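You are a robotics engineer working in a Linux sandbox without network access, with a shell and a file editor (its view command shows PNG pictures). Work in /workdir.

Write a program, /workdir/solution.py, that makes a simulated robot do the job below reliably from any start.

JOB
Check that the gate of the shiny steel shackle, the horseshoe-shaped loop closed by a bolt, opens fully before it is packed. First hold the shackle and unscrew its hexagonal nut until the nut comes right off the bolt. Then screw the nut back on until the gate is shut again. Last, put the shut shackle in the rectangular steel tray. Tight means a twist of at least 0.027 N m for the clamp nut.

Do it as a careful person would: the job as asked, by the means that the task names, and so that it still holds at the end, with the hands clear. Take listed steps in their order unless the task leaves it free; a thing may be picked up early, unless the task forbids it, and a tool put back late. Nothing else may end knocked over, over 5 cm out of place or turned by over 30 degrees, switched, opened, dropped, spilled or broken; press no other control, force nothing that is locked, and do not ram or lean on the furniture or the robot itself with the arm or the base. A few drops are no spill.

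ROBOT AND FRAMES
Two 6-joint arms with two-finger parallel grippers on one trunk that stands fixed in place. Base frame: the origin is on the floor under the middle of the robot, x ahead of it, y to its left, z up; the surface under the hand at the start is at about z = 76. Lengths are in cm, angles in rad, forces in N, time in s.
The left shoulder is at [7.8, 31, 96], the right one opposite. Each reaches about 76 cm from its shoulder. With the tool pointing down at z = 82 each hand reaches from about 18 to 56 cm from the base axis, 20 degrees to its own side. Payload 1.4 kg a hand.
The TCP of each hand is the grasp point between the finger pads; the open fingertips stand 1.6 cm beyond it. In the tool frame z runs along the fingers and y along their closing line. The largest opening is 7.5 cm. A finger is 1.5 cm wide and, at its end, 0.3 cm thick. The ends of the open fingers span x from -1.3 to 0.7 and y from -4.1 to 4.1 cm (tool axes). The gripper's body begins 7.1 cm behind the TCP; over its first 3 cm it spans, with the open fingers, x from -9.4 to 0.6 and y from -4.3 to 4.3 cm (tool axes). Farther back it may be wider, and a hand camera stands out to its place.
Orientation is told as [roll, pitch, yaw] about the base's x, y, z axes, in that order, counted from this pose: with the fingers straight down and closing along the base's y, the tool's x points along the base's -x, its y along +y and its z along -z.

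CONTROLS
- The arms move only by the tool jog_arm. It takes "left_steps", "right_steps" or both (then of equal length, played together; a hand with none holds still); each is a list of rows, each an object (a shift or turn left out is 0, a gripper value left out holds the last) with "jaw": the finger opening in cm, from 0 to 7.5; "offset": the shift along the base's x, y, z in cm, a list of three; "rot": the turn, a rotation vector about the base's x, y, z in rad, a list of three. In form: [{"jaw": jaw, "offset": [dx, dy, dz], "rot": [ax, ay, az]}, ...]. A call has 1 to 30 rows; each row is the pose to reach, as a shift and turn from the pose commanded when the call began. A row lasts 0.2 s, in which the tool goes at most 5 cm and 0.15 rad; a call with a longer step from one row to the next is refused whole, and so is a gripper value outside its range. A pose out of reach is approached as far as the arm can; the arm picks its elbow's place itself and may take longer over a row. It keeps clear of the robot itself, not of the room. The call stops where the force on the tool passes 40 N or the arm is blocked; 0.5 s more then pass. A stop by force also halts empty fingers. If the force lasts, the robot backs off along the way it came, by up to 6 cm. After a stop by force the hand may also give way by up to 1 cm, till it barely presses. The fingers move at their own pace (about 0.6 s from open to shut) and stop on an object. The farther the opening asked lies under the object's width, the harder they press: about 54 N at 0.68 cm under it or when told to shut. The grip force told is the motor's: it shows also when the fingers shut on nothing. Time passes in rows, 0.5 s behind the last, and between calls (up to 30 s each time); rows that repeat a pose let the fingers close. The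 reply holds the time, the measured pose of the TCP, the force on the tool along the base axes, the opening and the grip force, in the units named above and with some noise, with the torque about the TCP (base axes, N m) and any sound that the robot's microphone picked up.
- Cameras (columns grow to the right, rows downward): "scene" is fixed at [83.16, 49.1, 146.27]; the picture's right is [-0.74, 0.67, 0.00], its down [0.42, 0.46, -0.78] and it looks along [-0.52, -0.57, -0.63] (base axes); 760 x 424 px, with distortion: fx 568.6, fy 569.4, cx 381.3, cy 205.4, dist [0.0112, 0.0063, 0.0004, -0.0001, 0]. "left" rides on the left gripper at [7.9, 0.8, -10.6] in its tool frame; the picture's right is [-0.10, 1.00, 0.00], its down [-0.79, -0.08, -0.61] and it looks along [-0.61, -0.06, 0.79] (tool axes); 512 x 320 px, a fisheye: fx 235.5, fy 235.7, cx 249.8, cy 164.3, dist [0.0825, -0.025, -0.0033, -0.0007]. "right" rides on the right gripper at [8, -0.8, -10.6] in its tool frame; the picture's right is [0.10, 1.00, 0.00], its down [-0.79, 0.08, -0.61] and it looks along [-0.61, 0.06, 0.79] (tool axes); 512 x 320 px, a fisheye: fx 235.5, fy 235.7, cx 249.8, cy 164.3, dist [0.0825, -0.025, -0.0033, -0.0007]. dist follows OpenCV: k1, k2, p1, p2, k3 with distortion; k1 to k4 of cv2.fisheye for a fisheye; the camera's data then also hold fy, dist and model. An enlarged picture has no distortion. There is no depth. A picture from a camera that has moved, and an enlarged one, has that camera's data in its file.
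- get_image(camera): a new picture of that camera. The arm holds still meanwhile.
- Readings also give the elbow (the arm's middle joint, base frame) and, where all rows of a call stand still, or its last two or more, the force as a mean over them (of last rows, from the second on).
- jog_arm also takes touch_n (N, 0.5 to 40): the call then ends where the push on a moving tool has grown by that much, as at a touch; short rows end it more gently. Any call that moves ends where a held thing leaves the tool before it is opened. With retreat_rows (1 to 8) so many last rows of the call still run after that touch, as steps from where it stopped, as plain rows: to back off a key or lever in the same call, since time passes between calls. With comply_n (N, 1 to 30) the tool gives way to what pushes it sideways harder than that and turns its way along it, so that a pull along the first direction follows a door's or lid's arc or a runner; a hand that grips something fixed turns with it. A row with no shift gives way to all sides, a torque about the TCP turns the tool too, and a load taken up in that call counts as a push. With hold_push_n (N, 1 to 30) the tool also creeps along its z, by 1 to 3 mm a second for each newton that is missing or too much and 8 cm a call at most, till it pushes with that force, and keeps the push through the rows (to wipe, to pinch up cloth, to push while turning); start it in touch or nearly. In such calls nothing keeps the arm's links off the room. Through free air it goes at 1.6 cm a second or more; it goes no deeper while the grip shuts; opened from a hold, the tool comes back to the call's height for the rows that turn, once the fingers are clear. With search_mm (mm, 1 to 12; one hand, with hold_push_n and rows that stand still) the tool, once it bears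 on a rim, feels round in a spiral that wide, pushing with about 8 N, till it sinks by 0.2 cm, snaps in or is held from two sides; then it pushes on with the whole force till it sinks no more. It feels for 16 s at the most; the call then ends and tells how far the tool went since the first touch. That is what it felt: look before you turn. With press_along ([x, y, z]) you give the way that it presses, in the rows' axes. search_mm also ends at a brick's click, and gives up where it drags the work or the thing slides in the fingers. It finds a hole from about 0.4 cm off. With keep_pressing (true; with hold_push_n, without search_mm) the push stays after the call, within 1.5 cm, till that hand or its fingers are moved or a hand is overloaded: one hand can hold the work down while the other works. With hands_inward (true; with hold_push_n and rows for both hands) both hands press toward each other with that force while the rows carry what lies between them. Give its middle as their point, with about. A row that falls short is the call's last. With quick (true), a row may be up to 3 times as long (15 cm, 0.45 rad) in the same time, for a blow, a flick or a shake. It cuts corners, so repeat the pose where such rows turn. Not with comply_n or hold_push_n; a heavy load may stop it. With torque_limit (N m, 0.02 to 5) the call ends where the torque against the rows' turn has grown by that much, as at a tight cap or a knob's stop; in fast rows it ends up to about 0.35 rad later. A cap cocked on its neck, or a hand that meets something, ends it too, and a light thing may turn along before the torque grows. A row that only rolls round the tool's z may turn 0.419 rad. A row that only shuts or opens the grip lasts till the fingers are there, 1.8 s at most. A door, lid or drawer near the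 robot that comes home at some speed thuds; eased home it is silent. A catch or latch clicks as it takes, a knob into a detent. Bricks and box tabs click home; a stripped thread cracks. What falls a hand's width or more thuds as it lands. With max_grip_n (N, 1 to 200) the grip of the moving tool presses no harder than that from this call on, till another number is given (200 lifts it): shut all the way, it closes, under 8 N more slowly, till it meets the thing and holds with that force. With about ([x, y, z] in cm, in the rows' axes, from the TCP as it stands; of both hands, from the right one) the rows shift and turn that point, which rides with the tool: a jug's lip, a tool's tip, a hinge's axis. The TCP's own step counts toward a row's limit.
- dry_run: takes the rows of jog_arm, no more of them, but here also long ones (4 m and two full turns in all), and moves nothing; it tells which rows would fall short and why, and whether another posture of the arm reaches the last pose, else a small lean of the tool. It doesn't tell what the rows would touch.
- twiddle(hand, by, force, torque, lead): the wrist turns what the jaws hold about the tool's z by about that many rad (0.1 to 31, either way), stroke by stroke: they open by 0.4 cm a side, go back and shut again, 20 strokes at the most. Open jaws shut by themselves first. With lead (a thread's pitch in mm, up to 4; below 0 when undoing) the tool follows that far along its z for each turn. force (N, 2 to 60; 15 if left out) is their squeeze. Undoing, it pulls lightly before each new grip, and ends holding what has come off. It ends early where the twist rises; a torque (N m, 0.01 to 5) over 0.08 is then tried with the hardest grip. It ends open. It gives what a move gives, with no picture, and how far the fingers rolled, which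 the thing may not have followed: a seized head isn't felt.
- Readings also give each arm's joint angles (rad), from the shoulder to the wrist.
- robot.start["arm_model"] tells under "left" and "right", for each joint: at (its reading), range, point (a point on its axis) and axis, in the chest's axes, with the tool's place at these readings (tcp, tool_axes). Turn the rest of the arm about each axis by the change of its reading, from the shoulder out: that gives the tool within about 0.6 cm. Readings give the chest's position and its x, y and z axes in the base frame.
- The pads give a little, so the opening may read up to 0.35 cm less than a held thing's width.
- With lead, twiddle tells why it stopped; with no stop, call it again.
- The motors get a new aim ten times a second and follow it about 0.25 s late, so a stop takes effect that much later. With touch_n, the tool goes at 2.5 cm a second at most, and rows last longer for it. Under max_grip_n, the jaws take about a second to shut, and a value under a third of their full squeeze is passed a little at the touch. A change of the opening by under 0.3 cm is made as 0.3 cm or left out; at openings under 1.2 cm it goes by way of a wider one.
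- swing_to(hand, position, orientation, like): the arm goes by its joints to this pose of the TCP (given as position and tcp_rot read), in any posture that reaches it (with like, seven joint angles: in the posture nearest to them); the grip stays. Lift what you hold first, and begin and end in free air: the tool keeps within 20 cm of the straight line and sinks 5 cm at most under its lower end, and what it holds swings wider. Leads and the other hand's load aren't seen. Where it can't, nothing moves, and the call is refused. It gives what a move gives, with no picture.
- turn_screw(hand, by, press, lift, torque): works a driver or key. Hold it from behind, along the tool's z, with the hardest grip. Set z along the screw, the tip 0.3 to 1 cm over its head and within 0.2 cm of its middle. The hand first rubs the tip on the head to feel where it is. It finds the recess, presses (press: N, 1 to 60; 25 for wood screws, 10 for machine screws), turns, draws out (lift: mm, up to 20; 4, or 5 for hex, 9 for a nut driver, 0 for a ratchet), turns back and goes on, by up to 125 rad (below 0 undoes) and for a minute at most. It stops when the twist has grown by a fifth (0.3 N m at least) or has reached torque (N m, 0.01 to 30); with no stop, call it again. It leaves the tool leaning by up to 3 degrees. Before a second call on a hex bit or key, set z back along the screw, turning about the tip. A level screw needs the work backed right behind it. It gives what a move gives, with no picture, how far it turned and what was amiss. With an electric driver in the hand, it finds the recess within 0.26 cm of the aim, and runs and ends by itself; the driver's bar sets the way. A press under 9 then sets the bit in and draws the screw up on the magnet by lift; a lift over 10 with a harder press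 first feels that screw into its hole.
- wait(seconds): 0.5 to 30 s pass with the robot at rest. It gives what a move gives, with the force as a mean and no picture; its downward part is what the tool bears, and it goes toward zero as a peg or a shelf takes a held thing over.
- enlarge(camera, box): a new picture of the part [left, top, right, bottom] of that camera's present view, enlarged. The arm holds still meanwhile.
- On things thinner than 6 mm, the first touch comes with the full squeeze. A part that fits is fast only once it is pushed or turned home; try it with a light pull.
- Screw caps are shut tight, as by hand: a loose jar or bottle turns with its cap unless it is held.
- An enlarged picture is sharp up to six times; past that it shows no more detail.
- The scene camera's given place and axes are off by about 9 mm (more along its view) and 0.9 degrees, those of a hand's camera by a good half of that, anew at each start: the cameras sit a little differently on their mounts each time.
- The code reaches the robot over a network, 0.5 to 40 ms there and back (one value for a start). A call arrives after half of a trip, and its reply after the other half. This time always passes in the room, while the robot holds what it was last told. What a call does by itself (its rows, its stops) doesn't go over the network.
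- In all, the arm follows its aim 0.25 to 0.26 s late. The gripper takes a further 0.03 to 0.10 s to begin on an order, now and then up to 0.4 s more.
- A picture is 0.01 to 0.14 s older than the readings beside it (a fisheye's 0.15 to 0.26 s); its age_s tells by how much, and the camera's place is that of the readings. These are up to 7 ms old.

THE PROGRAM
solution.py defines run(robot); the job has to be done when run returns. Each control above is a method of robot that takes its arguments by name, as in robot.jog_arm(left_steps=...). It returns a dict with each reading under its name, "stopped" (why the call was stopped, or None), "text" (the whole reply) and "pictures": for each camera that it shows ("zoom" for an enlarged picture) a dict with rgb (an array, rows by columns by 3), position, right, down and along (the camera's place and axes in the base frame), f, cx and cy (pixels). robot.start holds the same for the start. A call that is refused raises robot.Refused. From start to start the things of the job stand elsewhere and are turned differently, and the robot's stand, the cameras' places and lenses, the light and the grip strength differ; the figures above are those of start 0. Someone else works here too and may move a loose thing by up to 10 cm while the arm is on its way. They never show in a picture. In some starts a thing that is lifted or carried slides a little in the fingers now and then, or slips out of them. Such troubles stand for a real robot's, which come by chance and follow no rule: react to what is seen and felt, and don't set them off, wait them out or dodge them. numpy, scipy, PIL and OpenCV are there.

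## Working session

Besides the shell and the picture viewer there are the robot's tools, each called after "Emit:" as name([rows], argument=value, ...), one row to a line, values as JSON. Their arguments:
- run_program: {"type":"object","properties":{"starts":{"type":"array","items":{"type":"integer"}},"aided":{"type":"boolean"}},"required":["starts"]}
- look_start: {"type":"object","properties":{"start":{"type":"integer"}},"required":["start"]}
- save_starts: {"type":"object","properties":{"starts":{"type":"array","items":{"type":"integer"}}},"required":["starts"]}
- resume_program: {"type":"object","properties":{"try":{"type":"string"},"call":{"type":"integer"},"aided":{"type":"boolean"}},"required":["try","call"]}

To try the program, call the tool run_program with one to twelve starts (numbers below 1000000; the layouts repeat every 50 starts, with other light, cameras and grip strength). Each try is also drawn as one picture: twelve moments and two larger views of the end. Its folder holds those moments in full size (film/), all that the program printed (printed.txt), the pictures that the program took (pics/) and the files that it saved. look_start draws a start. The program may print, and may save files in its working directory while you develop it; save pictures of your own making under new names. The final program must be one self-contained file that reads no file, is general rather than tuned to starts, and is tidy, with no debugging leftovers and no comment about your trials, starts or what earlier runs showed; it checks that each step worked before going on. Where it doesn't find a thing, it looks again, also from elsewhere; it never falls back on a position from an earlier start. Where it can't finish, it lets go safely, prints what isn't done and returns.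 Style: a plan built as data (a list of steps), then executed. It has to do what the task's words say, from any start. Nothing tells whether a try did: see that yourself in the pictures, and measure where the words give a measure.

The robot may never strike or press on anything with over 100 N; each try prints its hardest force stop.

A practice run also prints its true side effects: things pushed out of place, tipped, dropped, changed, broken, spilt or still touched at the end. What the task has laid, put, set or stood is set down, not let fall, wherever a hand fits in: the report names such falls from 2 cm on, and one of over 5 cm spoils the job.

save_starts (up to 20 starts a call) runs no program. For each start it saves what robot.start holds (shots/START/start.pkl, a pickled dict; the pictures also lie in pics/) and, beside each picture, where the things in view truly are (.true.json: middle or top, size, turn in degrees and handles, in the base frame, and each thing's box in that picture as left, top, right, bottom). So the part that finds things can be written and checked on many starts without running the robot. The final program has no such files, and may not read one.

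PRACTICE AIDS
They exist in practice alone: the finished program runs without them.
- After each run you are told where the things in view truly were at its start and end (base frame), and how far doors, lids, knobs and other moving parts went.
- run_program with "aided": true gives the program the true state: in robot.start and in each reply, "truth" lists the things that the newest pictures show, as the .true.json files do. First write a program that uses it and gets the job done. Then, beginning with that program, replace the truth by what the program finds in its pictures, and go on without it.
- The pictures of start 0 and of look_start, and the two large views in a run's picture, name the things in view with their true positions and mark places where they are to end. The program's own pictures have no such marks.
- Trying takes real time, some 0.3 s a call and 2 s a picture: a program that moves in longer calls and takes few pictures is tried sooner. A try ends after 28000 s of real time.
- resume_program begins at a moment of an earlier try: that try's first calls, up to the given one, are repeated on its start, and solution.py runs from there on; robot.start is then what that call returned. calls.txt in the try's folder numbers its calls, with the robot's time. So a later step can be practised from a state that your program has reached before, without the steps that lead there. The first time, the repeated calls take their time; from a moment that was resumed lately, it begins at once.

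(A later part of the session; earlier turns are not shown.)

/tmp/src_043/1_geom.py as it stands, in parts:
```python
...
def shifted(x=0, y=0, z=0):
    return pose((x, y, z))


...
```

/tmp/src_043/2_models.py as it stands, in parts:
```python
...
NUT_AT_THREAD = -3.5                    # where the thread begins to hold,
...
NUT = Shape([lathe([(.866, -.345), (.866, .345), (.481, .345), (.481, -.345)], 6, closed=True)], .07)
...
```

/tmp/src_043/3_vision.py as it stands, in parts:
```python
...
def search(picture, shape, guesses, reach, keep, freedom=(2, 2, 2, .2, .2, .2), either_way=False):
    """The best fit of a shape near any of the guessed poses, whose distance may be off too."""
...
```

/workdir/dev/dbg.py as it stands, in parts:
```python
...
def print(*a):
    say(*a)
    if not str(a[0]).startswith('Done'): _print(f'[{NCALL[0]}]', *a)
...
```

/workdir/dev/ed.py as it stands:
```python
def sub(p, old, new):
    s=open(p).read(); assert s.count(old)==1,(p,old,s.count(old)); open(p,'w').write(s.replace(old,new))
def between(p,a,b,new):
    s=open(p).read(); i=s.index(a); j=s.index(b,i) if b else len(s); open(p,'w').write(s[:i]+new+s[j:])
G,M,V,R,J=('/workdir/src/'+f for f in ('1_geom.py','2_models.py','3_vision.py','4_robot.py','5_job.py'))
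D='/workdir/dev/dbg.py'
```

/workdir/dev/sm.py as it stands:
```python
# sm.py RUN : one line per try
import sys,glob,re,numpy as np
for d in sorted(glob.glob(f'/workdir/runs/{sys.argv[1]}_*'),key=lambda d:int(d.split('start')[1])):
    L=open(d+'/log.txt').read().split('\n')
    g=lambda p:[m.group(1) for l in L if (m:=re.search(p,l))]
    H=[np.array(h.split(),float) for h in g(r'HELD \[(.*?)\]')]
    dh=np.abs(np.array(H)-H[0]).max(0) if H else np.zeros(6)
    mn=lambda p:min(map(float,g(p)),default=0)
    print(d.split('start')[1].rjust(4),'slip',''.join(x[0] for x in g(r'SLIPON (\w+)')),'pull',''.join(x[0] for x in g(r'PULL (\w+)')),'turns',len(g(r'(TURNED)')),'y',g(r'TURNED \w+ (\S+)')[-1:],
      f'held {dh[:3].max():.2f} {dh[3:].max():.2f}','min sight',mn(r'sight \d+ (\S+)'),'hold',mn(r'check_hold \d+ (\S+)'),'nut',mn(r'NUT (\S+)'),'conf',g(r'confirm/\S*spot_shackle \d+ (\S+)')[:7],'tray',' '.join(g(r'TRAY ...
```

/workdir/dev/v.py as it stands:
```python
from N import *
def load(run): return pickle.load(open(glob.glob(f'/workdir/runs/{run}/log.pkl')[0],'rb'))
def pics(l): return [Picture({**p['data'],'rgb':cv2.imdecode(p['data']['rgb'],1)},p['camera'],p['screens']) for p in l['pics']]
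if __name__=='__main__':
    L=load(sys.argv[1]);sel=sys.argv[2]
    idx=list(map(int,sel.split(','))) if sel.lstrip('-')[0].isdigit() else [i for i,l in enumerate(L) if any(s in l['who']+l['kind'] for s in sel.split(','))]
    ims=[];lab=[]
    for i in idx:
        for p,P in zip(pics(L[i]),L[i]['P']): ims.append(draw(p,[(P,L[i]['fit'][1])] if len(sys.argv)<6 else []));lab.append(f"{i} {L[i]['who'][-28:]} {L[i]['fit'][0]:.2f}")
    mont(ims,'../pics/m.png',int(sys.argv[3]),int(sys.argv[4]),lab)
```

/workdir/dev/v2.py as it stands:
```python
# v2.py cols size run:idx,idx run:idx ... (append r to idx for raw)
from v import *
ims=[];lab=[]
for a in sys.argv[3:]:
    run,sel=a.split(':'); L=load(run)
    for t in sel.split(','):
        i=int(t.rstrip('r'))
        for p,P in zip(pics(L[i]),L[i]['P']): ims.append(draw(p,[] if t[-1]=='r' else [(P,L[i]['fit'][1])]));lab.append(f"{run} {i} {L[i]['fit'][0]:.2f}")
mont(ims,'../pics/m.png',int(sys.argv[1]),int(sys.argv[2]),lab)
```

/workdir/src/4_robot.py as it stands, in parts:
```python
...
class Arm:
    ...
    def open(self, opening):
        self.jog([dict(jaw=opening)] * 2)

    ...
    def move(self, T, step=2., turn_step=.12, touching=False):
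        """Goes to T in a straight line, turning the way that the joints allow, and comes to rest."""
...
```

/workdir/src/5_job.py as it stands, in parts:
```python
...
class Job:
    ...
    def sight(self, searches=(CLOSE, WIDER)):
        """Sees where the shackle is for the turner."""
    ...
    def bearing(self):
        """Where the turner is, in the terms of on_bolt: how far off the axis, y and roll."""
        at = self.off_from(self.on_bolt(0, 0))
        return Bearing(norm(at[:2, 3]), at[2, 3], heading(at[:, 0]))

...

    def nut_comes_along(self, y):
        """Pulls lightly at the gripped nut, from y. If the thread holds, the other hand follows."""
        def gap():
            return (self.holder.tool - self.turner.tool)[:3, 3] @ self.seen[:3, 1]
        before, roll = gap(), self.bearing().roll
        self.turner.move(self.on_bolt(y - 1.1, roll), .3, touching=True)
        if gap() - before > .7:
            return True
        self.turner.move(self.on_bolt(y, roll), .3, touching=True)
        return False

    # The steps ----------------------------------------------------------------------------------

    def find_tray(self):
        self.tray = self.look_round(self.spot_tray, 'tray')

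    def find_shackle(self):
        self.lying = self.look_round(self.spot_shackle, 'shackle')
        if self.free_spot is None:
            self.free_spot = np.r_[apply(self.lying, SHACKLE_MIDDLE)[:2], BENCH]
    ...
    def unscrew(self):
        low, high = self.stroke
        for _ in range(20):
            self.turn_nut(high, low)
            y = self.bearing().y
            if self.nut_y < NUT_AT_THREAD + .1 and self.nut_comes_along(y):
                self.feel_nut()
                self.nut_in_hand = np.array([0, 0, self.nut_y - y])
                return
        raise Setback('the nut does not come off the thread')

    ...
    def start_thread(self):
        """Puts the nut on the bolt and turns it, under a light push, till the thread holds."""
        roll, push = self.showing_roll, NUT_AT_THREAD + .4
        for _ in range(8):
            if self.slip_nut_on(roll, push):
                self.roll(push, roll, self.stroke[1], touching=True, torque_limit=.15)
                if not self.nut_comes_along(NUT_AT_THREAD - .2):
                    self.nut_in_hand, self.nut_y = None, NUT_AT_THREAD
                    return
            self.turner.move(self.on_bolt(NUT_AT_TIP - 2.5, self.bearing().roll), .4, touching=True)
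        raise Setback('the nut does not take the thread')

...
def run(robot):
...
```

Emit:
run_program(starts=[109,111,112,113,114,115,117,118,119,166,151,101])

```text
start 109: the program ran to its end; ended at 616 s after 389 calls; force stops 0; side effects: none; picture: runs/043_start109/film.png
truly, at the start (base frame, cm): gate clamp middle [57.1, 2.6, 77.4], turned 0.0 degrees; steel tray middle [40.0, -19.7, 78.0], turned 138.0 degrees; rusty plate middle [46.9, -44.4, 76.1], turned -135.0 degrees; scrap plate middle [53.3, -38.0, 76.1], turned -135.0 degrees; angle iron middle [59.4, -32.4, 77.7], turned 126.0 degrees; clamp nut middle [53.8, 0.4, 77.6], turned 0.0 degrees; stone chip middle [63.0, -30.4, 76.8], turned -104.0 degrees; stone chip middle [64.6, -27.0, 76.7], turned -78.0 degrees; stone chip middle [65.5, -33.4, 76.5], turned -125.0 degrees; stone chip middle [67.2, -27.3, 76.4], turned -62.0 degrees; stone chip middle [67.4, -30.8, 76.3], turned -29.0 degrees; cement flake middle [63.1, -41.9, 76.2], turned -46.0 degrees; cement flake middle [59.8, -49.2, 76.1], turned -5.0 degrees; stone chip middle [68.6, -35.3, 76.4], turned -41.0 degrees; cement flake middle [58.4, -51.3, 76.2], turned -32.0 degrees
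truly, at the end (base frame, cm): gate clamp middle [38.2, -17.4, 77.8], turned -56.0 degrees; steel tray middle [40.0, -19.7, 78.0], turned 138.0 degrees; rusty plate middle [46.9, -44.4, 76.1], turned -135.0 degrees; clamp nut middle [34.5, -15.9, 78.0], turned 124.0 degrees; scrap plate middle [53.3, -38.0, 76.1], turned -135.0 degrees; angle iron middle [59.4, -32.4, 77.7], turned 126.0 degrees; cement flake middle [58.4, -51.3, 76.2], turned -32.0 degrees; cement flake middle [59.8, -49.2, 76.1], turned -5.0 degrees; cement flake middle [56.2, -56.7, 76.2], turned 3.0 degrees; cement flake middle [63.1, -41.9, 76.2], turned -46.0 degrees; stone chip middle [63.0, -30.4, 76.8], turned -104.0 degrees; stone chip middle [64.1, -46.7, 76.4], turned -112.0 degrees; stone chip middle [65.5, -33.4, 76.5], turned -125.0 degrees; polish tin middle [21.9, -70.0, 77.4], turned -135.0 degrees; stone chip middle [64.6, -27.0, 76.7], turned -78.0 degrees; cement flake middle [60.2, -58.1, 76.2], turned -10.0 degrees
[389] real 1153 cpu 42

start 111: the program ran to its end; ended at 583 s after 353 calls; force stops 0; side effects: none; picture: runs/043_start111/film.png
truly, at the start (base frame, cm): gate clamp middle [64.1, 9.7, 77.4], turned 0.0 degrees; steel tray middle [45.6, -8.8, 78.0], turned 107.0 degrees; rusty plate middle [54.0, -37.3, 76.1], turned -135.0 degrees; scrap plate middle [60.4, -30.9, 76.1], turned -135.0 degrees; clamp nut middle [60.8, 7.5, 77.6], turned 0.0 degrees; angle iron middle [66.5, -25.3, 77.7], turned 126.0 degrees
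truly, at the end (base frame, cm): gate clamp middle [45.9, -10.0, 77.8], turned -49.0 degrees; steel tray middle [45.6, -8.8, 78.0], turned 107.0 degrees; rusty plate middle [54.0, -37.3, 76.1], turned -135.0 degrees; polish tin middle [29.0, -62.9, 77.4], turned -135.0 degrees; clamp nut middle [42.1, -8.9, 78.0], turned -49.0 degrees; scrap plate middle [60.4, -30.9, 76.1], turned -135.0 degrees; cement flake middle [61.4, -52.8, 76.1], turned 26.0 degrees; cement flake middle [63.2, -49.6, 76.2], turned 3.0 degrees; wax tin middle [35.7, -71.1, 77.7], turned -135.0 degrees; cement flake middle [65.5, -44.2, 76.2], turned -32.0 degrees; cement flake middle [66.8, -42.1, 76.1], turned -5.0 degrees; angle iron middle [66.5, -25.3, 77.7], turned 126.0 degrees; gear wheel middle [56.0, -65.9, 80.0], turned -135.0 degrees; cement flake middle [67.3, -51.0, 76.2], turned -10.0 degrees; cement flake middle [70.2, -34.9, 76.2], turned -46.0 degrees; stone chip middle [71.2, -39.6, 76.4], turned -112.0 degrees
[353] real 999 cpu 39

start 112: the program ran to its end; ended at 623 s after 403 calls; force stops 0; side effects: none; picture: runs/043_start112/film.png
truly, at the start (base frame, cm): gate clamp middle [57.1, 9.6, 77.4], turned 0.0 degrees; steel tray middle [41.8, -8.7, 78.0], turned 115.0 degrees; clamp nut middle [53.8, 7.4, 77.6], turned 0.0 degrees; rusty plate middle [46.9, -37.3, 76.1], turned -135.0 degrees; scrap plate middle [53.3, -30.9, 76.1], turned -135.0 degrees; angle iron middle [59.4, -25.3, 77.7], turned 126.0 degrees
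truly, at the end (base frame, cm): gate clamp middle [43.4, -7.9, 77.8], turned -51.0 degrees; steel tray middle [41.8, -8.7, 78.0], turned 115.0 degrees; rusty plate middle [46.9, -37.3, 76.1], turned -135.0 degrees; cement flake middle [50.6, -47.7, 76.2], turned -16.0 degrees; scrap plate middle [53.3, -30.9, 76.1], turned -135.0 degrees; cement flake middle [56.1, -49.7, 76.2], turned 3.0 degrees; cement flake middle [54.3, -52.8, 76.1], turned 26.0 degrees; cement flake middle [58.4, -44.2, 76.2], turned -32.0 degrees; polish tin middle [21.9, -62.9, 77.4], turned -135.0 degrees; cement flake middle [59.8, -42.1, 76.1], turned -5.0 degrees; angle iron middle [59.4, -25.3, 77.7], turned 126.0 degrees; cement flake middle [57.0, -53.7, 76.2], turned -102.0 degrees; wire end middle [59.9, -47.8, 76.1], turned -92.0 degrees; cement flake middle [61.4, -44.1, 76.2], turned -115.0 degrees; gear wheel middle [48.9, -65.9, 80.0], turned -135.0 degrees; cement flake middle [60.2, -51.0, 76.2], turned -10.0 degrees
[403] real 1111 cpu 40

start 113: the program ran to its end; ended at 603 s after 374 calls; force stops 0; side effects: none; picture: runs/043_start113/film.png
truly, at the start (base frame, cm): gate clamp middle [53.5, 6.1, 77.4], turned 0.0 degrees; steel tray middle [33.8, -17.7, 78.0], turned -101.0 degrees; clamp nut middle [50.2, 3.9, 77.6], turned 0.0 degrees; rusty plate middle [43.4, -40.9, 76.1], turned -135.0 degrees; scrap plate middle [49.8, -34.5, 76.1], turned -135.0 degrees; angle iron middle [55.8, -28.9, 77.7], turned 126.0 degrees; stone chip middle [59.4, -26.9, 76.8], turned -104.0 degrees; stone chip middle [61.0, -23.5, 76.7], turned -78.0 degrees; stone chip middle [61.9, -29.9, 76.5], turned -125.0 degrees; cement flake middle [54.9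, -47.8, 76.2], turned -32.0 degrees; stone chip middle [67.3, -18.6, 76.3], turned -170.0 degrees; stone chip middle [60.5, -43.2, 76.4], turned -112.0 degrees; stone chip middle [64.9, -37.8, 76.4], turned -121.0 degrees; cement flake middle [52.6, -53.2, 76.2], turned 3.0 degrees; stone chip middle [64.3, -43.6, 76.4], turned -36.0 degrees
truly, at the end (base frame, cm): gate clamp middle [33.7, -17.7, 77.8], turned -59.0 degrees; steel tray middle [33.8, -17.7, 78.0], turned -101.0 degrees; rusty plate middle [43.4, -40.9, 76.1], turned -135.0 degrees; scrap plate middle [49.8, -34.5, 76.1], turned -135.0 degrees; clamp nut middle [30.1, -16.0, 78.0], turned -59.0 degrees; angle iron middle [55.8, -28.9, 77.7], turned 126.0 degrees; cement flake middle [54.9, -47.8, 76.2], turned -32.0 degrees; cement flake middle [52.6, -53.2, 76.2], turned 3.0 degrees; stone chip middle [60.5, -43.2, 76.4], turned -112.0 degrees; stone chip middle [59.4, -26.9, 76.8], turned -104.0 degrees; cement flake middle [59.3, -52.8, 76.2], turned -24.0 degrees; stone chip middle [61.9, -29.9, 76.5], turned -125.0 degrees; polish tin middle [18.4, -66.5, 77.4], turned -135.0 degrees; gear wheel middle [45.3, -69.5, 80.0], turned -135.0 degrees; stone chip middle [61.0, -23.5, 76.7], turned -78.0 degrees; stone chip middle [64.3, -43.6, 76.4], turned -36.0 degrees
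truly, parts that move: pliers handle turns from 0 (shut) to 32 (open) degrees: 0 at the start, 0 to 0 on the way, 0 at the end
[374] real 1066 cpu 45

start 114: the program ran to its end; ended at 600 s after 373 calls; force stops 0; side effects: none; picture: runs/043_start114/film.png
truly, at the start (base frame, cm): gate clamp middle [57.1, 9.6, 77.4], turned 0.0 degrees; steel tray middle [34.4, -14.9, 78.0], turned -156.0 degrees; rusty plate middle [46.9, -37.3, 76.1], turned -135.0 degrees; scrap plate middle [53.3, -30.9, 76.1], turned -135.0 degrees; angle iron middle [59.4, -25.3, 77.7], turned 126.0 degrees; clamp nut middle [53.8, 7.5, 77.6], turned 0.0 degrees; stone chip middle [63.0, -23.3, 76.8], turned -104.0 degrees; stone chip middle [64.6, -19.9, 76.7], turned -78.0 degrees
truly, at the end (base frame, cm): gate clamp middle [34.2, -15.3, 77.8], turned -58.0 degrees; steel tray middle [34.4, -14.9, 78.0], turned -156.0 degrees; rusty plate middle [46.9, -37.3, 76.1], turned -135.0 degrees; cement flake middle [50.6, -47.6, 76.2], turned -16.0 degrees; scrap plate middle [53.3, -30.9, 76.1], turned -135.0 degrees; clamp nut middle [30.5, -13.7, 78.0], turned -58.0 degrees; cement flake middle [56.2, -49.6, 76.2], turned 3.0 degrees; cement flake middle [54.3, -52.8, 76.1], turned 26.0 degrees; polish tin middle [21.9, -62.9, 77.4], turned -135.0 degrees; cement flake middle [58.4, -44.2, 76.2], turned -32.0 degrees; cement flake middle [59.8, -42.1, 76.1], turned -5.0 degrees; angle iron middle [59.4, -25.3, 77.7], turned 126.0 degrees; cement flake middle [57.0, -53.6, 76.2], turned -102.0 degrees; wire end middle [59.9, -47.8, 76.1], turned -92.0 degrees; cement flake middle [61.4, -44.1, 76.2], turned -115.0 degrees; gear wheel middle [48.9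, -65.9, 80.0], turned -135.0 degrees
truly, parts that move: pliers handle turns from 0 (shut) to 32 (open) degrees: 0 at the start, 0 to 0 on the way, 0 at the end
[373] real 1108 cpu 40

start 115: the program ran to its end; ended at 587 s after 351 calls; force stops 0; side effects: none; picture: runs/043_start115/film.png
truly, at the start (base frame, cm): gate clamp middle [53.5, 13.2, 77.4], turned 0.0 degrees; steel tray middle [36.2, -9.9, 78.0], turned -133.0 degrees; rusty plate middle [43.4, -33.8, 76.1], turned -135.0 degrees; scrap plate middle [49.8, -27.4, 76.1], turned -135.0 degrees; angle iron middle [55.8, -21.8, 77.7], turned 126.0 degrees; clamp nut middle [50.2, 11.0, 77.6], turned 0.0 degrees; stone chip middle [59.4, -19.8, 76.8], turned -104.0 degrees; stone chip middle [61.0, -16.4, 76.7], turned -78.0 degrees; stone chip middle [62.0, -22.8, 76.5], turned -125.0 degrees; stone chip middle [63.7, -16.7, 76.4], turned -62.0 degrees; stone chip middle [63.9, -20.2, 76.3], turned -29.0 degrees; cement flake middle [59.6, -31.3, 76.2], turned -46.0 degrees; stone chip middle [65.0, -24.7, 76.4], turned -41.0 degrees; stone chip middle [67.3, -11.5, 76.3], turned -170.0 degrees; cement flake middle [56.2, -38.6, 76.1], turned -5.0 degrees; stone chip middle [66.9, -20.3, 76.3], turned -46.0 degrees
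truly, at the end (base frame, cm): gate clamp middle [36.5, -11.9, 77.8], turned -56.0 degrees; steel tray middle [36.2, -9.9, 78.0], turned -133.0 degrees; rusty plate middle [43.4, -33.8, 76.1], turned -135.0 degrees; scrap plate middle [49.8, -27.4, 76.1], turned -135.0 degrees; cement flake middle [52.6, -46.1, 76.2], turned 3.0 degrees; cement flake middle [54.9, -40.7, 76.2], turned -32.0 degrees; cement flake middle [56.2, -38.6, 76.1], turned -5.0 degrees; gear wheel middle [45.3, -62.4, 80.0], turned -135.0 degrees; polish tin middle [18.4, -59.4, 77.4], turned -135.0 degrees; cement flake middle [56.7, -47.4, 76.2], turned -10.0 degrees; clamp nut middle [32.8, -10.3, 78.0], turned -56.0 degrees; angle iron middle [55.8, -21.8, 77.7], turned 126.0 degrees; cement flake middle [59.3, -45.7, 76.2], turned -24.0 degrees; cement flake middle [59.6, -31.3, 76.2], turned -46.0 degrees; stone chip middle [60.5, -36.1, 76.4], turned -112.0 degrees; wax tin middle [25.1, -67.5, 77.7], turned -135.0 degrees
[351] real 1063 cpu 54

start 117: the program ran to its end; ended at 608 s after 385 calls; force stops 0; side effects: none; picture: runs/043_start117/film.png
truly, at the start (base frame, cm): gate clamp middle [53.5, 13.2, 77.4], turned 0.0 degrees; steel tray middle [39.7, -5.2, 78.0], turned -128.0 degrees; clamp nut middle [50.2, 11.0, 77.6], turned 0.0 degrees; rusty plate middle [43.4, -33.8, 76.1], turned -135.0 degrees; scrap plate middle [49.8, -27.4, 76.1], turned -135.0 degrees; angle iron middle [55.8, -21.8, 77.7], turned 126.0 degrees; stone chip middle [59.4, -19.8, 76.8], turned -104.0 degrees; stone chip middle [61.0, -16.4, 76.7], turned -78.0 degrees
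truly, at the end (base frame, cm): gate clamp middle [40.9, -5.4, 77.8], turned -46.0 degrees; steel tray middle [39.7, -5.2, 78.0], turned -128.0 degrees; rusty plate middle [43.4, -33.8, 76.1], turned -135.0 degrees; scrap plate middle [49.8, -27.4, 76.1], turned -135.0 degrees; gear wheel middle [45.3, -62.4, 80.0], turned -135.0 degrees; polish tin middle [18.4, -59.4, 77.4], turned -135.0 degrees; angle iron middle [55.8, -21.8, 77.7], turned 126.0 degrees; stone chip middle [60.5, -36.1, 76.4], turned -112.0 degrees; wax tin middle [25.1, -67.5, 77.7], turned -135.0 degrees; wire offcut middle [58.1, -57.6, 77.6], turned -137.0 degrees; square bar middle [60.1, -53.9, 76.7], turned -135.0 degrees; stone chip middle [64.3, -36.6, 76.4], turned -36.0 degrees; stone chip middle [59.4, -19.8, 76.8], turned -104.0 degrees; stone chip middle [64.9, -30.7, 76.4], turned -121.0 degrees; stone chip middle [61.9, -22.8, 76.5], turned -125.0 degrees; clamp nut middle [37.0, -4.5, 78.0], turned 134.0 degrees
truly, parts that move: pliers handle turns from 0 (shut) to 32 (open) degrees: 0 at the start, 0 to 0 on the way, 0 at the end
[385] real 1088 cpu 40

start 118: the program ran to its end; ended at 471 s after 358 calls; force stops 0; side effects: none; picture: runs/043_start118/film.png
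truly, at the start (base frame, cm): gate clamp middle [53.5, 6.1, 77.4], turned 0.0 degrees; steel tray middle [35.7, -13.5, 78.0], turned -148.0 degrees; clamp nut middle [50.2, 3.9, 77.6], turned 0.0 degrees; rusty plate middle [43.4, -40.9, 76.1], turned -135.0 degrees; scrap plate middle [49.8, -34.4, 76.1], turned -135.0 degrees; angle iron middle [55.9, -28.8, 77.7], turned 126.0 degrees; stone chip middle [59.4, -26.8, 76.8], turned -104.0 degrees; stone chip middle [61.0, -23.5, 76.7], turned -78.0 degrees; stone chip middle [62.0, -29.8, 76.5], turned -125.0 degrees
truly, at the end (base frame, cm): gate clamp middle [53.9, 10.2, 77.4], turned -21.0 degrees; steel tray middle [35.7, -13.5, 78.0], turned -148.0 degrees; rusty plate middle [43.4, -40.9, 76.1], turned -135.0 degrees; scrap plate middle [49.8, -34.4, 76.1], turned -135.0 degrees; angle iron middle [55.9, -28.8, 77.7], turned 126.0 degrees; cement flake middle [54.9, -47.8, 76.2], turned -32.0 degrees; cement flake middle [52.6, -53.2, 76.2], turned 3.0 degrees; stone chip middle [60.6, -43.2, 76.4], turned -112.0 degrees; stone chip middle [59.4, -26.8, 76.8], turned -104.0 degrees; stone chip middle [62.0, -29.8, 76.5], turned -125.0 degrees; cement flake middle [59.3, -52.7, 76.2], turned -24.0 degrees; polish tin middle [18.4, -66.5, 77.4], turned -135.0 degrees; stone chip middle [61.0, -23.5, 76.7], turned -78.0 degrees; gear wheel middle [45.3, -69.5, 80.0], turned -135.0 degrees; stone chip middle [64.3, -43.6, 76.4], turned -36.0 degrees; stone chip middle [64.9, -37.8, 76.4], turned -121.0 degrees
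truly, parts that move: pliers handle turns from 0 (shut) to 32 (open) degrees: 0 at the start, 0 to 0 on the way, 0 at the end
[205] Could not unscrew the nut: the nut does not show on the bolt.
[231] Could not unscrew the nut: the nut does not show on the bolt.
[254] Could not unscrew the nut: the nut is not between the fingers.
[280] Could not unscrew the nut: the nut is not between the fingers.
[305] Could not unscrew the nut: the nut is not between the fingers.
[328] Could not unscrew the nut: the nut is not between the fingers.
[358] Not done: unscrew the nut; take the nut right off the bolt; start the nut on the thread again; screw the nut down; tighten the nut; take the free hand away; lay the shackle in the tray; see that it lies in the tray.
[358] real 809 cpu 41

start 119: the program ran to its end; ended at 629 s after 401 calls; force stops 0; side effects: none; picture: runs/043_start119/film.png
truly, at the start (base frame, cm): gate clamp middle [57.1, 9.6, 77.4], turned 0.0 degrees; steel tray middle [41.6, -6.6, 78.0], turned -68.0 degrees; clamp nut middle [53.8, 7.5, 77.6], turned 0.0 degrees; rusty plate middle [46.9, -37.3, 76.1], turned -135.0 degrees; scrap plate middle [53.3, -30.9, 76.1], turned -135.0 degrees; angle iron middle [59.4, -25.3, 77.7], turned 126.0 degrees; stone chip middle [63.0, -23.3, 76.8], turned -104.0 degrees; stone chip middle [64.6, -19.9, 76.7], turned -78.0 degrees; stone chip middle [67.2, -20.2, 76.4], turned -62.0 degrees; stone chip middle [65.5, -26.3, 76.5], turned -125.0 degrees; stone chip middle [67.4, -23.7, 76.3], turned -29.0 degrees
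truly, at the end (base frame, cm): gate clamp middle [41.8, -6.2, 77.8], turned -42.0 degrees; steel tray middle [41.6, -6.6, 78.0], turned -68.0 degrees; rusty plate middle [46.9, -37.3, 76.1], turned -135.0 degrees; scrap plate middle [53.3, -30.9, 76.1], turned -135.0 degrees; cement flake middle [56.2, -49.6, 76.2], turned 3.0 degrees; cement flake middle [58.4, -44.2, 76.2], turned -32.0 degrees; cement flake middle [54.3, -52.8, 76.1], turned 26.0 degrees; polish tin middle [21.9, -62.9, 77.4], turned -135.0 degrees; cement flake middle [59.8, -42.1, 76.1], turned -5.0 degrees; angle iron middle [59.4, -25.3, 77.7], turned 126.0 degrees; cement flake middle [63.1, -34.9, 76.2], turned -46.0 degrees; gear wheel middle [48.9, -65.9, 80.0], turned -135.0 degrees; cement flake middle [60.2, -51.0, 76.2], turned -10.0 degrees; clamp nut middle [37.9, -5.6, 78.0], turned -42.0 degrees; stone chip middle [64.1, -39.6, 76.4], turned -112.0 degrees; cement flake middle [62.8, -49.2, 76.2], turned -24.0 degrees
[401] real 1147 cpu 41

start 166: the program ran to its end; ended at 620 s after 379 calls; force stops 0; side effects: none; picture: runs/043_start166/film.png
truly, at the start (base frame, cm): gate clamp middle [50.0, 9.6, 77.4], turned 0.0 degrees; steel tray middle [25.6, -12.0, 78.0], turned 58.0 degrees; rusty plate middle [39.8, -37.3, 76.1], turned -135.0 degrees; scrap plate middle [46.2, -30.9, 76.1], turned -135.0 degrees; angle iron middle [52.3, -25.3, 77.7], turned 126.0 degrees; cement flake middle [51.3, -44.2, 76.2], turned -32.0 degrees; cement flake middle [52.7, -42.1, 76.1], turned -5.0 degrees; cement flake middle [49.1, -49.6, 76.2], turned 3.0 degrees; cement flake middle [56.0, -34.9, 76.2], turned -46.0 degrees; clamp nut middle [46.7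, 7.4, 77.6], turned 0.0 degrees; stone chip middle [55.9, -23.3, 76.8], turned -104.0 degrees; polish tin middle [14.8, -62.9, 77.4], turned -135.0 degrees; stone chip middle [57.0, -39.6, 76.4], turned -112.0 degrees; stone chip middle [58.4, -26.3, 76.5], turned -125.0 degrees; stone chip middle [57.5, -20.0, 76.7], turned -78.0 degrees; cement flake middle [53.2, -51.0, 76.2], turned -10.0 degrees
truly, at the end (base frame, cm): gate clamp middle [27.6, -11.3, 77.8], turned -68.0 degrees; steel tray middle [25.6, -12.0, 78.0], turned 58.0 degrees; rusty plate middle [39.8, -37.3, 76.1], turned -135.0 degrees; scrap plate middle [46.2, -30.9, 76.1], turned -135.0 degrees; cement flake middle [51.3, -44.2, 76.2], turned -32.0 degrees; cement flake middle [49.1, -49.6, 76.2], turned 3.0 degrees; cement flake middle [52.7, -42.1, 76.1], turned -5.0 degrees; angle iron middle [52.3, -25.3, 77.7], turned 126.0 degrees; cement flake middle [56.0, -34.9, 76.2], turned -46.0 degrees; cement flake middle [53.2, -51.0, 76.2], turned -10.0 degrees; stone chip middle [57.0, -39.6, 76.4], turned -112.0 degrees; cement flake middle [55.8, -49.2, 76.2], turned -24.0 degrees; cement flake middle [57.1, -46.4, 76.2], turned -57.0 degrees; gear wheel middle [41.8, -65.9, 80.0], turned -135.0 degrees; stone chip middle [55.9, -23.3, 76.8], turned -104.0 degrees; stone chip middle [60.7, -40.1, 76.4], turned -36.0 degrees
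[379] real 1156 cpu 42

start 151: the program ran to its end; ended at 589 s after 371 calls; force stops 0; side effects: none; picture: runs/043_start151/film.png
truly, at the start (base frame, cm): gate clamp middle [57.1, 9.6, 77.4], turned 0.0 degrees; steel tray middle [41.8, -7.4, 78.0], turned -66.0 degrees; rusty plate middle [46.9, -37.3, 76.1], turned -135.0 degrees; scrap plate middle [53.3, -30.9, 76.1], turned -135.0 degrees; angle iron middle [59.4, -25.3, 77.7], turned 126.0 degrees; clamp nut middle [53.8, 7.5, 77.6], turned 0.0 degrees; stone chip middle [63.0, -23.3, 76.8], turned -104.0 degrees; stone chip middle [64.6, -19.9, 76.7], turned -78.0 degrees; stone chip middle [65.5, -26.3, 76.5], turned -125.0 degrees; cement flake middle [50.6, -47.6, 76.2], turned -16.0 degrees
truly, at the end (base frame, cm): gate clamp middle [42.4, -9.0, 77.8], turned -50.0 degrees; steel tray middle [41.8, -7.4, 78.0], turned -66.0 degrees; rusty plate middle [46.9, -37.3, 76.1], turned -135.0 degrees; cement flake middle [50.6, -47.6, 76.2], turned -16.0 degrees; scrap plate middle [53.3, -30.9, 76.1], turned -135.0 degrees; cement flake middle [56.2, -49.6, 76.2], turned 3.0 degrees; cement flake middle [54.3, -52.8, 76.1], turned 26.0 degrees; polish tin middle [21.9, -62.9, 77.4], turned -135.0 degrees; angle iron middle [59.4, -25.3, 77.7], turned 126.0 degrees; clamp nut middle [38.6, -7.9, 78.0], turned -50.0 degrees; gear wheel middle [48.9, -65.9, 80.0], turned -135.0 degrees; stone chip middle [64.1, -39.6, 76.4], turned -112.0 degrees; wax tin middle [28.7, -71.1, 77.7], turned -135.0 degrees; stone chip middle [67.8, -40.1, 76.4], turned -36.0 degrees; square bar middle [63.7, -57.4, 76.7], turned -135.0 degrees; wire offcut middle [61.6, -61.1, 77.6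], turned -137.0 degrees
truly, parts that move: pliers handle turns from 0 (shut) to 32 (open) degrees: 0 at the start, 0 to 0 on the way, 0 at the end
[371] real 1066 cpu 40

start 101: the program ran to its end; ended at 607 s after 367 calls; force stops 0; side effects: none; picture: runs/043_start101/film.png
truly, at the start (base frame, cm): gate clamp middle [57.1, 9.6, 77.4], turned 0.0 degrees; steel tray middle [41.8, -7.4, 78.0], turned -66.0 degrees; rusty plate middle [46.9, -37.3, 76.1], turned -135.0 degrees; scrap plate middle [53.3, -30.9, 76.1], turned -135.0 degrees; angle iron middle [59.4, -25.3, 77.7], turned 126.0 degrees; clamp nut middle [53.8, 7.5, 77.6], turned 0.0 degrees; stone chip middle [63.0, -23.3, 76.8], turned -104.0 degrees; stone chip middle [64.6, -19.9, 76.7], turned -78.0 degrees; stone chip middle [65.5, -26.3, 76.5], turned -125.0 degrees; stone chip middle [67.2, -20.2, 76.4], turned -62.0 degrees; stone chip middle [67.4, -23.7, 76.3], turned -29.0 degrees; cement flake middle [63.1, -34.9, 76.2], turned -46.0 degrees
truly, at the end (base frame, cm): gate clamp middle [42.1, -8.9, 77.8], turned -49.0 degrees; steel tray middle [41.8, -7.4, 78.0], turned -66.0 degrees; rusty plate middle [46.9, -37.3, 76.1], turned -135.0 degrees; scrap plate middle [53.3, -30.9, 76.1], turned -135.0 degrees; cement flake middle [56.2, -49.6, 76.2], turned 3.0 degrees; cement flake middle [54.3, -52.8, 76.1], turned 26.0 degrees; polish tin middle [21.9, -62.9, 77.4], turned -135.0 degrees; cement flake middle [58.4, -44.2, 76.2], turned -32.0 degrees; cement flake middle [59.8, -42.1, 76.1], turned -5.0 degrees; angle iron middle [59.4, -25.3, 77.7], turned 126.0 degrees; cement flake middle [57.0, -53.6, 76.2], turned -102.0 degrees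; wire end middle [59.9, -47.8, 76.1], turned -92.0 degrees; clamp nut middle [38.3, -7.8, 78.0], turned 131.0 degrees; gear wheel middle [48.9, -65.9, 80.0], turned -135.0 degrees; cement flake middle [63.1, -34.9, 76.2], turned -46.0 degrees; cement flake middle [60.2, -51.0, 76.2], turned -10.0 degrees
[367] real 1111 cpu 39
```

```bash
cd /workdir/dev; python3 sm.py 043
```

```text
 101 slip T pull FFTF turns 26 y ['-2.601'] held 0.01 0.05 min sight 0.54 hold 0.74 nut 0.51 conf ['0.77'] tray s0.92 r0.92 s0.84 s0.91
 109 slip T pull FFTF turns 26 y ['-2.603'] held 0.01 0.03 min sight 0.56 hold 0.74 nut 0.36 conf ['0.82'] tray s0.93 r0.80 s0.82 s0.92
 111 slip T pull FTF turns 25 y ['-2.597'] held 0.07 0.21 min sight 0.57 hold 0.68 nut 0.51 conf ['0.72'] tray s0.90 r0.89 s0.79 s0.90
 112 slip T pull FFTF turns 26 y ['-2.6'] held 0.02 0.03 min sight 0.58 hold 0.71 nut 0.49 conf ['0.75'] tray s0.91 r0.94 s0.85 s0.92
 113 slip T pull FTF turns 25 y ['-2.6'] held 0.09 0.12 min sight 0.51 hold 0.34 nut 0.45 conf ['0.79'] tray s0.90 r0.89 s0.81 s0.89
 114 slip T pull FTF turns 25 y ['-2.6'] held 0.03 0.03 min sight 0.53 hold 0.72 nut 0.46 conf ['0.73'] tray s0.86 r0.87 s0.78 s0.88
 115 slip T pull FTF turns 25 y ['-2.598'] held 0.01 0.07 min sight 0.54 hold 0.68 nut 0.5 conf ['0.19', '0.80'] tray s0.92 r0.93 s0.76 s0.91
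 117 slip T pull FFTF turns 26 y ['-2.604'] held 0.01 0.05 min sight 0.63 hold 0.71 nut 0.48 conf ['0.78'] tray s0.92 r0.94 s0.82 s0.92
 118 slip  pull FFF turns 13 y ['-3.571'] held 0.01 0.05 min sight 0.54 hold 0.7 nut 0.15 conf [] tray s0.87
 119 slip T pull FTF turns 26 y ['-2.536'] held 0.01 0.02 min sight 0.49 hold 0.69 nut 0.4 conf ['0.74'] tray s0.89 r0.92 s0.85 s0.90
 151 slip T pull FTF turns 25 y ['-2.6'] held 0.03 0.06 min sight 0.58 hold 0.72 nut 0.47 conf ['0.70'] tray s0.89 r0.94 s0.80 s0.89
 166 slip T pull FFTF turns 26 y ['-2.603'] held 0.02 0.02 min sight 0.55 hold 0.75 nut 0.5 conf ['0.24', '0.76'] tray s0.73 r0.62 s0.68 s0.73
```

```bash
cd /workdir/dev; awk -F'[][ ]' '$2>=150 && $2<=206' ../runs/043_start118/log.txt | grep -v check_hold | sed 's/unscrew.turn_nut.grip_nut.//' | cut -c1-130; python3 - <<'E'
import re,subprocess
t=open(f'../runs/043_start118/log.txt').read()
ids=[(int(c),i) for c,i in re.findall(r'\[(\d+) \S+\s+#(\d+) (?:NUT|\S+sight)',t)]
n=[i for c,i in ids if 165<c<=205]
print(n); subprocess.run(['python3','v2.py','5','310','043_start118:'+','.join(n[-15:])])
E
```

```text
[150 212.7]   #50 NUT 0.63 [-0.001 -3.191  0.    -0.     0.102 -0.001]
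[152 220.7] TURNED False -3.266 1.58 5.62
[158 230.3]   #51 centre/sight 50 0.56 d [-0.014  0.025  0.118 -0.003 -0.005 -0.006]
[158 230.3]      bearing [ 0.05  -3.916  2.134]
[159 230.3]   HELD [-0.097 -0.005 -0.051  0.002 -0.015 -0.023] 5.62 51.9
[160 230.3]   #53 NUT 0.62 [ 0.001 -3.268  0.002 -0.     0.109 -0.001]
[162 238.4] TURNED False -3.343 1.58 5.62
[167 247.2]   #54 centre/sight 50 0.55 d [-0.102  0.013 -0.046  0.002  0.002  0.007]
[167 247.2]      bearing [ 0.187 -4.121  2.141]
[169 248.0]   #55 centre/sight 50 0.54 d [ 0.138 -0.057 -0.018 -0.     0.005  0.001]
[169 248.0]      bearing [ 0.067 -3.996  2.146]
[170 248.0]   HELD [-0.097 -0.005 -0.052  0.002 -0.016 -0.023] 5.62 52.2
[171 248.0]   #57 NUT 0.63 [ 0.001 -3.342  0.002 -0.     0.138 -0.001]
[173 256.3] TURNED False -3.416 1.58 5.62
[175 259.4] PULL False
[181 269.7]   #58 centre/sight 50 0.54 d [-0.126 -0.013  0.038  0.    -0.     0.003]
[181 269.7]      bearing [ 0.154 -4.042  2.141]
[182 269.7]   HELD [-0.097 -0.005 -0.053  0.002 -0.017 -0.023] 5.62 51.7
[183 269.7]   #60 NUT 0.60 [ 0.    -3.418 -0.    -0.     0.127 -0.001]
[185 277.8] TURNED False -3.493 1.58 5.62
[187 280.9] PULL False
[191 289.1]   #61 centre/sight 50 0.55 d [ 0.132  0.05  -0.009 -0.001  0.006 -0.004]
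[191 289.1]      bearing [ 0.095 -4.214  2.142]
[192 289.1]   HELD [-0.096 -0.004 -0.054  0.002 -0.021 -0.023] 5.62 52.1
[193 289.1]   #63 NUT 0.63 [ 0.001 -3.496  0.003 -0.     0.131 -0.001]
[195 297.0] TURNED False -3.571 1.58 5.62
[197 300.1] PULL False
[198 301.6]    >> ['heard: thud']
[201 308.4]   #64 centre/sight 50 0.59 d [ 0.031 -0.086  0.107  0.006 -0.008  0.   ]
[201 308.4]      bearing [ 0.082 -4.303  2.144]
[202 308.4]   HELD [-0.098 -0.004 -0.053  0.002 -0.025 -0.024] 5.62 52.0
[203 308.4]   #66 NUT 0.28 [ 0.006 -3.66   0.007  0.     0.111 -0.   ]
[204 308.4]   #67 read_nut/sight 50 0.59 d [-0.039  0.011 -0.098 -0.004  0.004  0.002]
[204 308.4]      bearing [ 0.038 -4.317  2.145]
[205 308.4]   #68 NUT 0.15 [-0.    -3.264  0.     0.     0.525  0.   ]
[205 308.4] Could not unscrew the nut: the nut does not show on the bolt.
['54', '55', '57', '58', '60', '61', '63', '64', '66', '67', '68']
```

View /workdir/pics/m.png

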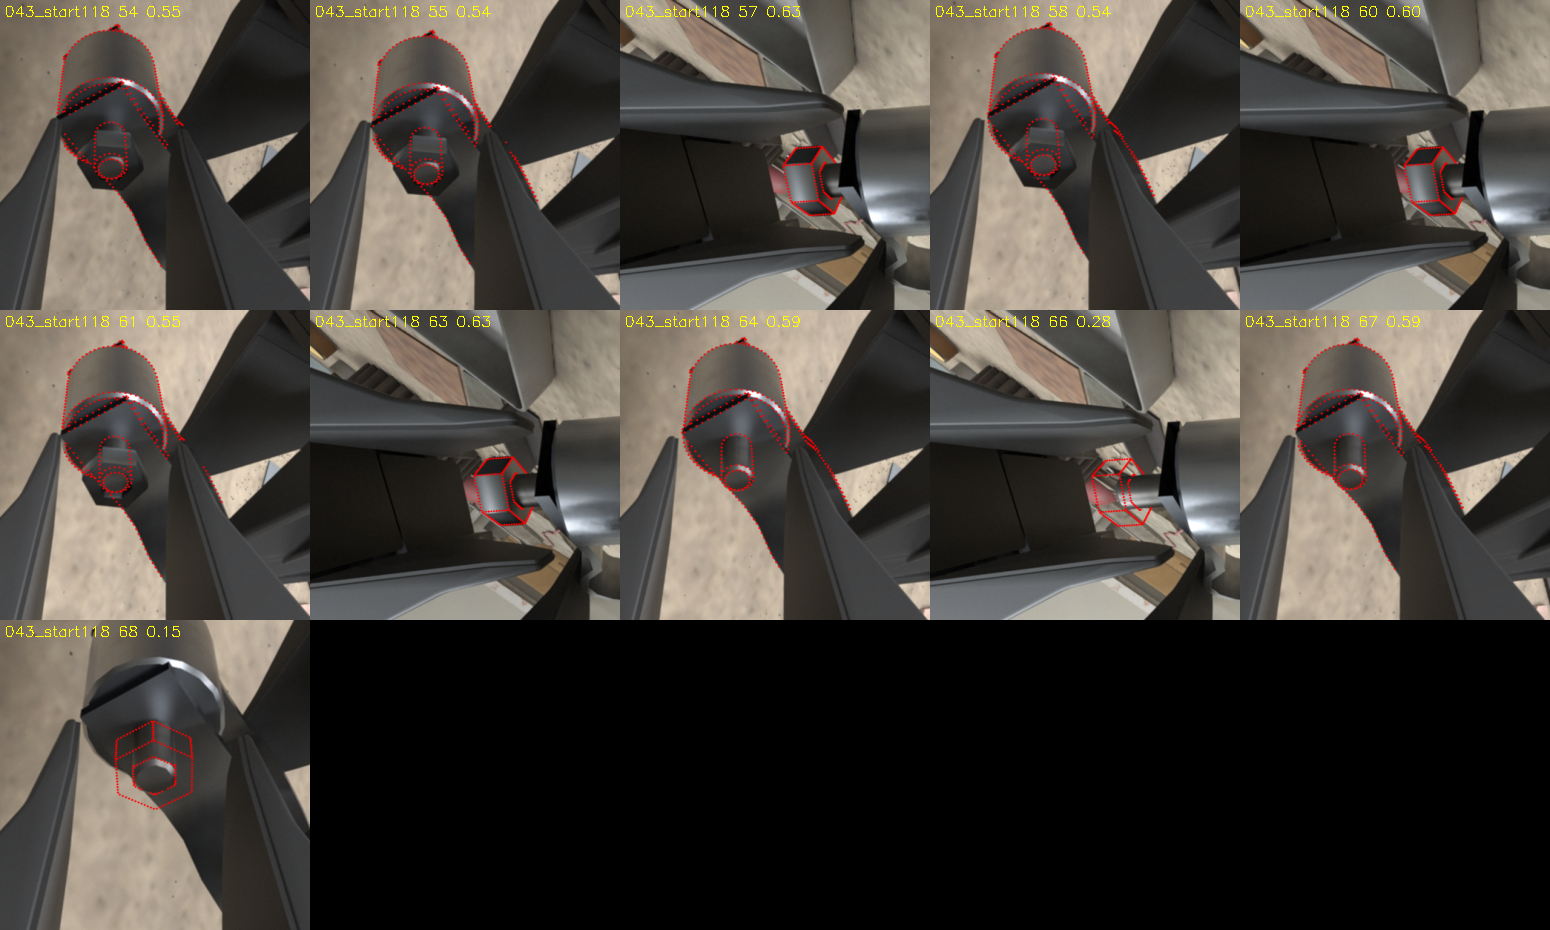

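```bash
cd /workdir/dev; cat > slides.py <<'E'
import sys,re,glob,numpy as np
for d in sorted(glob.glob(f'/workdir/runs/{sys.argv[1]}_*')):
    p=None; prev=''
    for l in open(d+'/log.txt'):
        if m:=re.search(r'HELD \[(.*?)\]',l):
            h=np.array(m.group(1).split(),float)
            if p is not None and np.abs(h-p).max()>.03: print(d.split('/')[-1],l.split(']')[0],(h-p).round(2),re.search(r'#\d+ (\S+)',prev).group(1))
            p=h
        prev=l
E
python3 slides.py 043; python3 slides.py 028; python3 - <<'E'
from ed import *
between(J,"    def nut_comes_along","    # The steps ---",'''    def nut_comes_along(self):
        """Pulls lightly at the gripped nut, and sees whether that takes the hand away from the shackle."""
        self.sight()
        before, tool = self.bearing().y, self.turner.tool
        self.turner.move(tool @ shifted(z=-1.2), .3, touching=True)
        self.sight()
        if before - self.bearing().y > .2:
            return True
        self.turner.move(tool, .3, touching=True)
        return False

''')
sub(J,"self.nut_comes_along(y):","self.nut_comes_along():")
sub(J,"self.nut_comes_along(NUT_AT_THREAD - .2):","self.nut_comes_along():")
E
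cp ../runs/043_start118/state_205.pkl /tmp/x.pkl 2>/dev/null; ls ../runs/043_start118/ | grep state | tr '\n' ' '
```

```text
043_start111 [44 52.7 [-0.    0.01 -0.02  0.   -0.04  0.  ] bring_hands_together/check_hold
043_start111 [333 553.6 [-0.08 -0.   -0.04  0.   -0.03 -0.01] lay_in_tray/check_hold
043_start113 [47 50.2 [ 0.05  0.   -0.01  0.   -0.08  0.  ] bring_hands_together/check_hold
043_start113 [337 554.9 [-0.01 -0.   -0.    0.    0.04 -0.  ] tighten/turn_nut/grip_nut/read_nut/check_hold
028_start5 [341 586.2 [-0.02 -0.   -0.02 -0.   -0.07 -0.03] lay_in_tray/check_hold
state_0.pkl state_1.pkl state_15.pkl state_207.pkl state_219.pkl state_233.pkl state_244.pkl state_256.pkl state_270.pkl state_282.pkl state_295.pkl state_3.pkl state_307.pkl state_320.pkl state_330.pkl state_39.pkl state_51.pkl 
```

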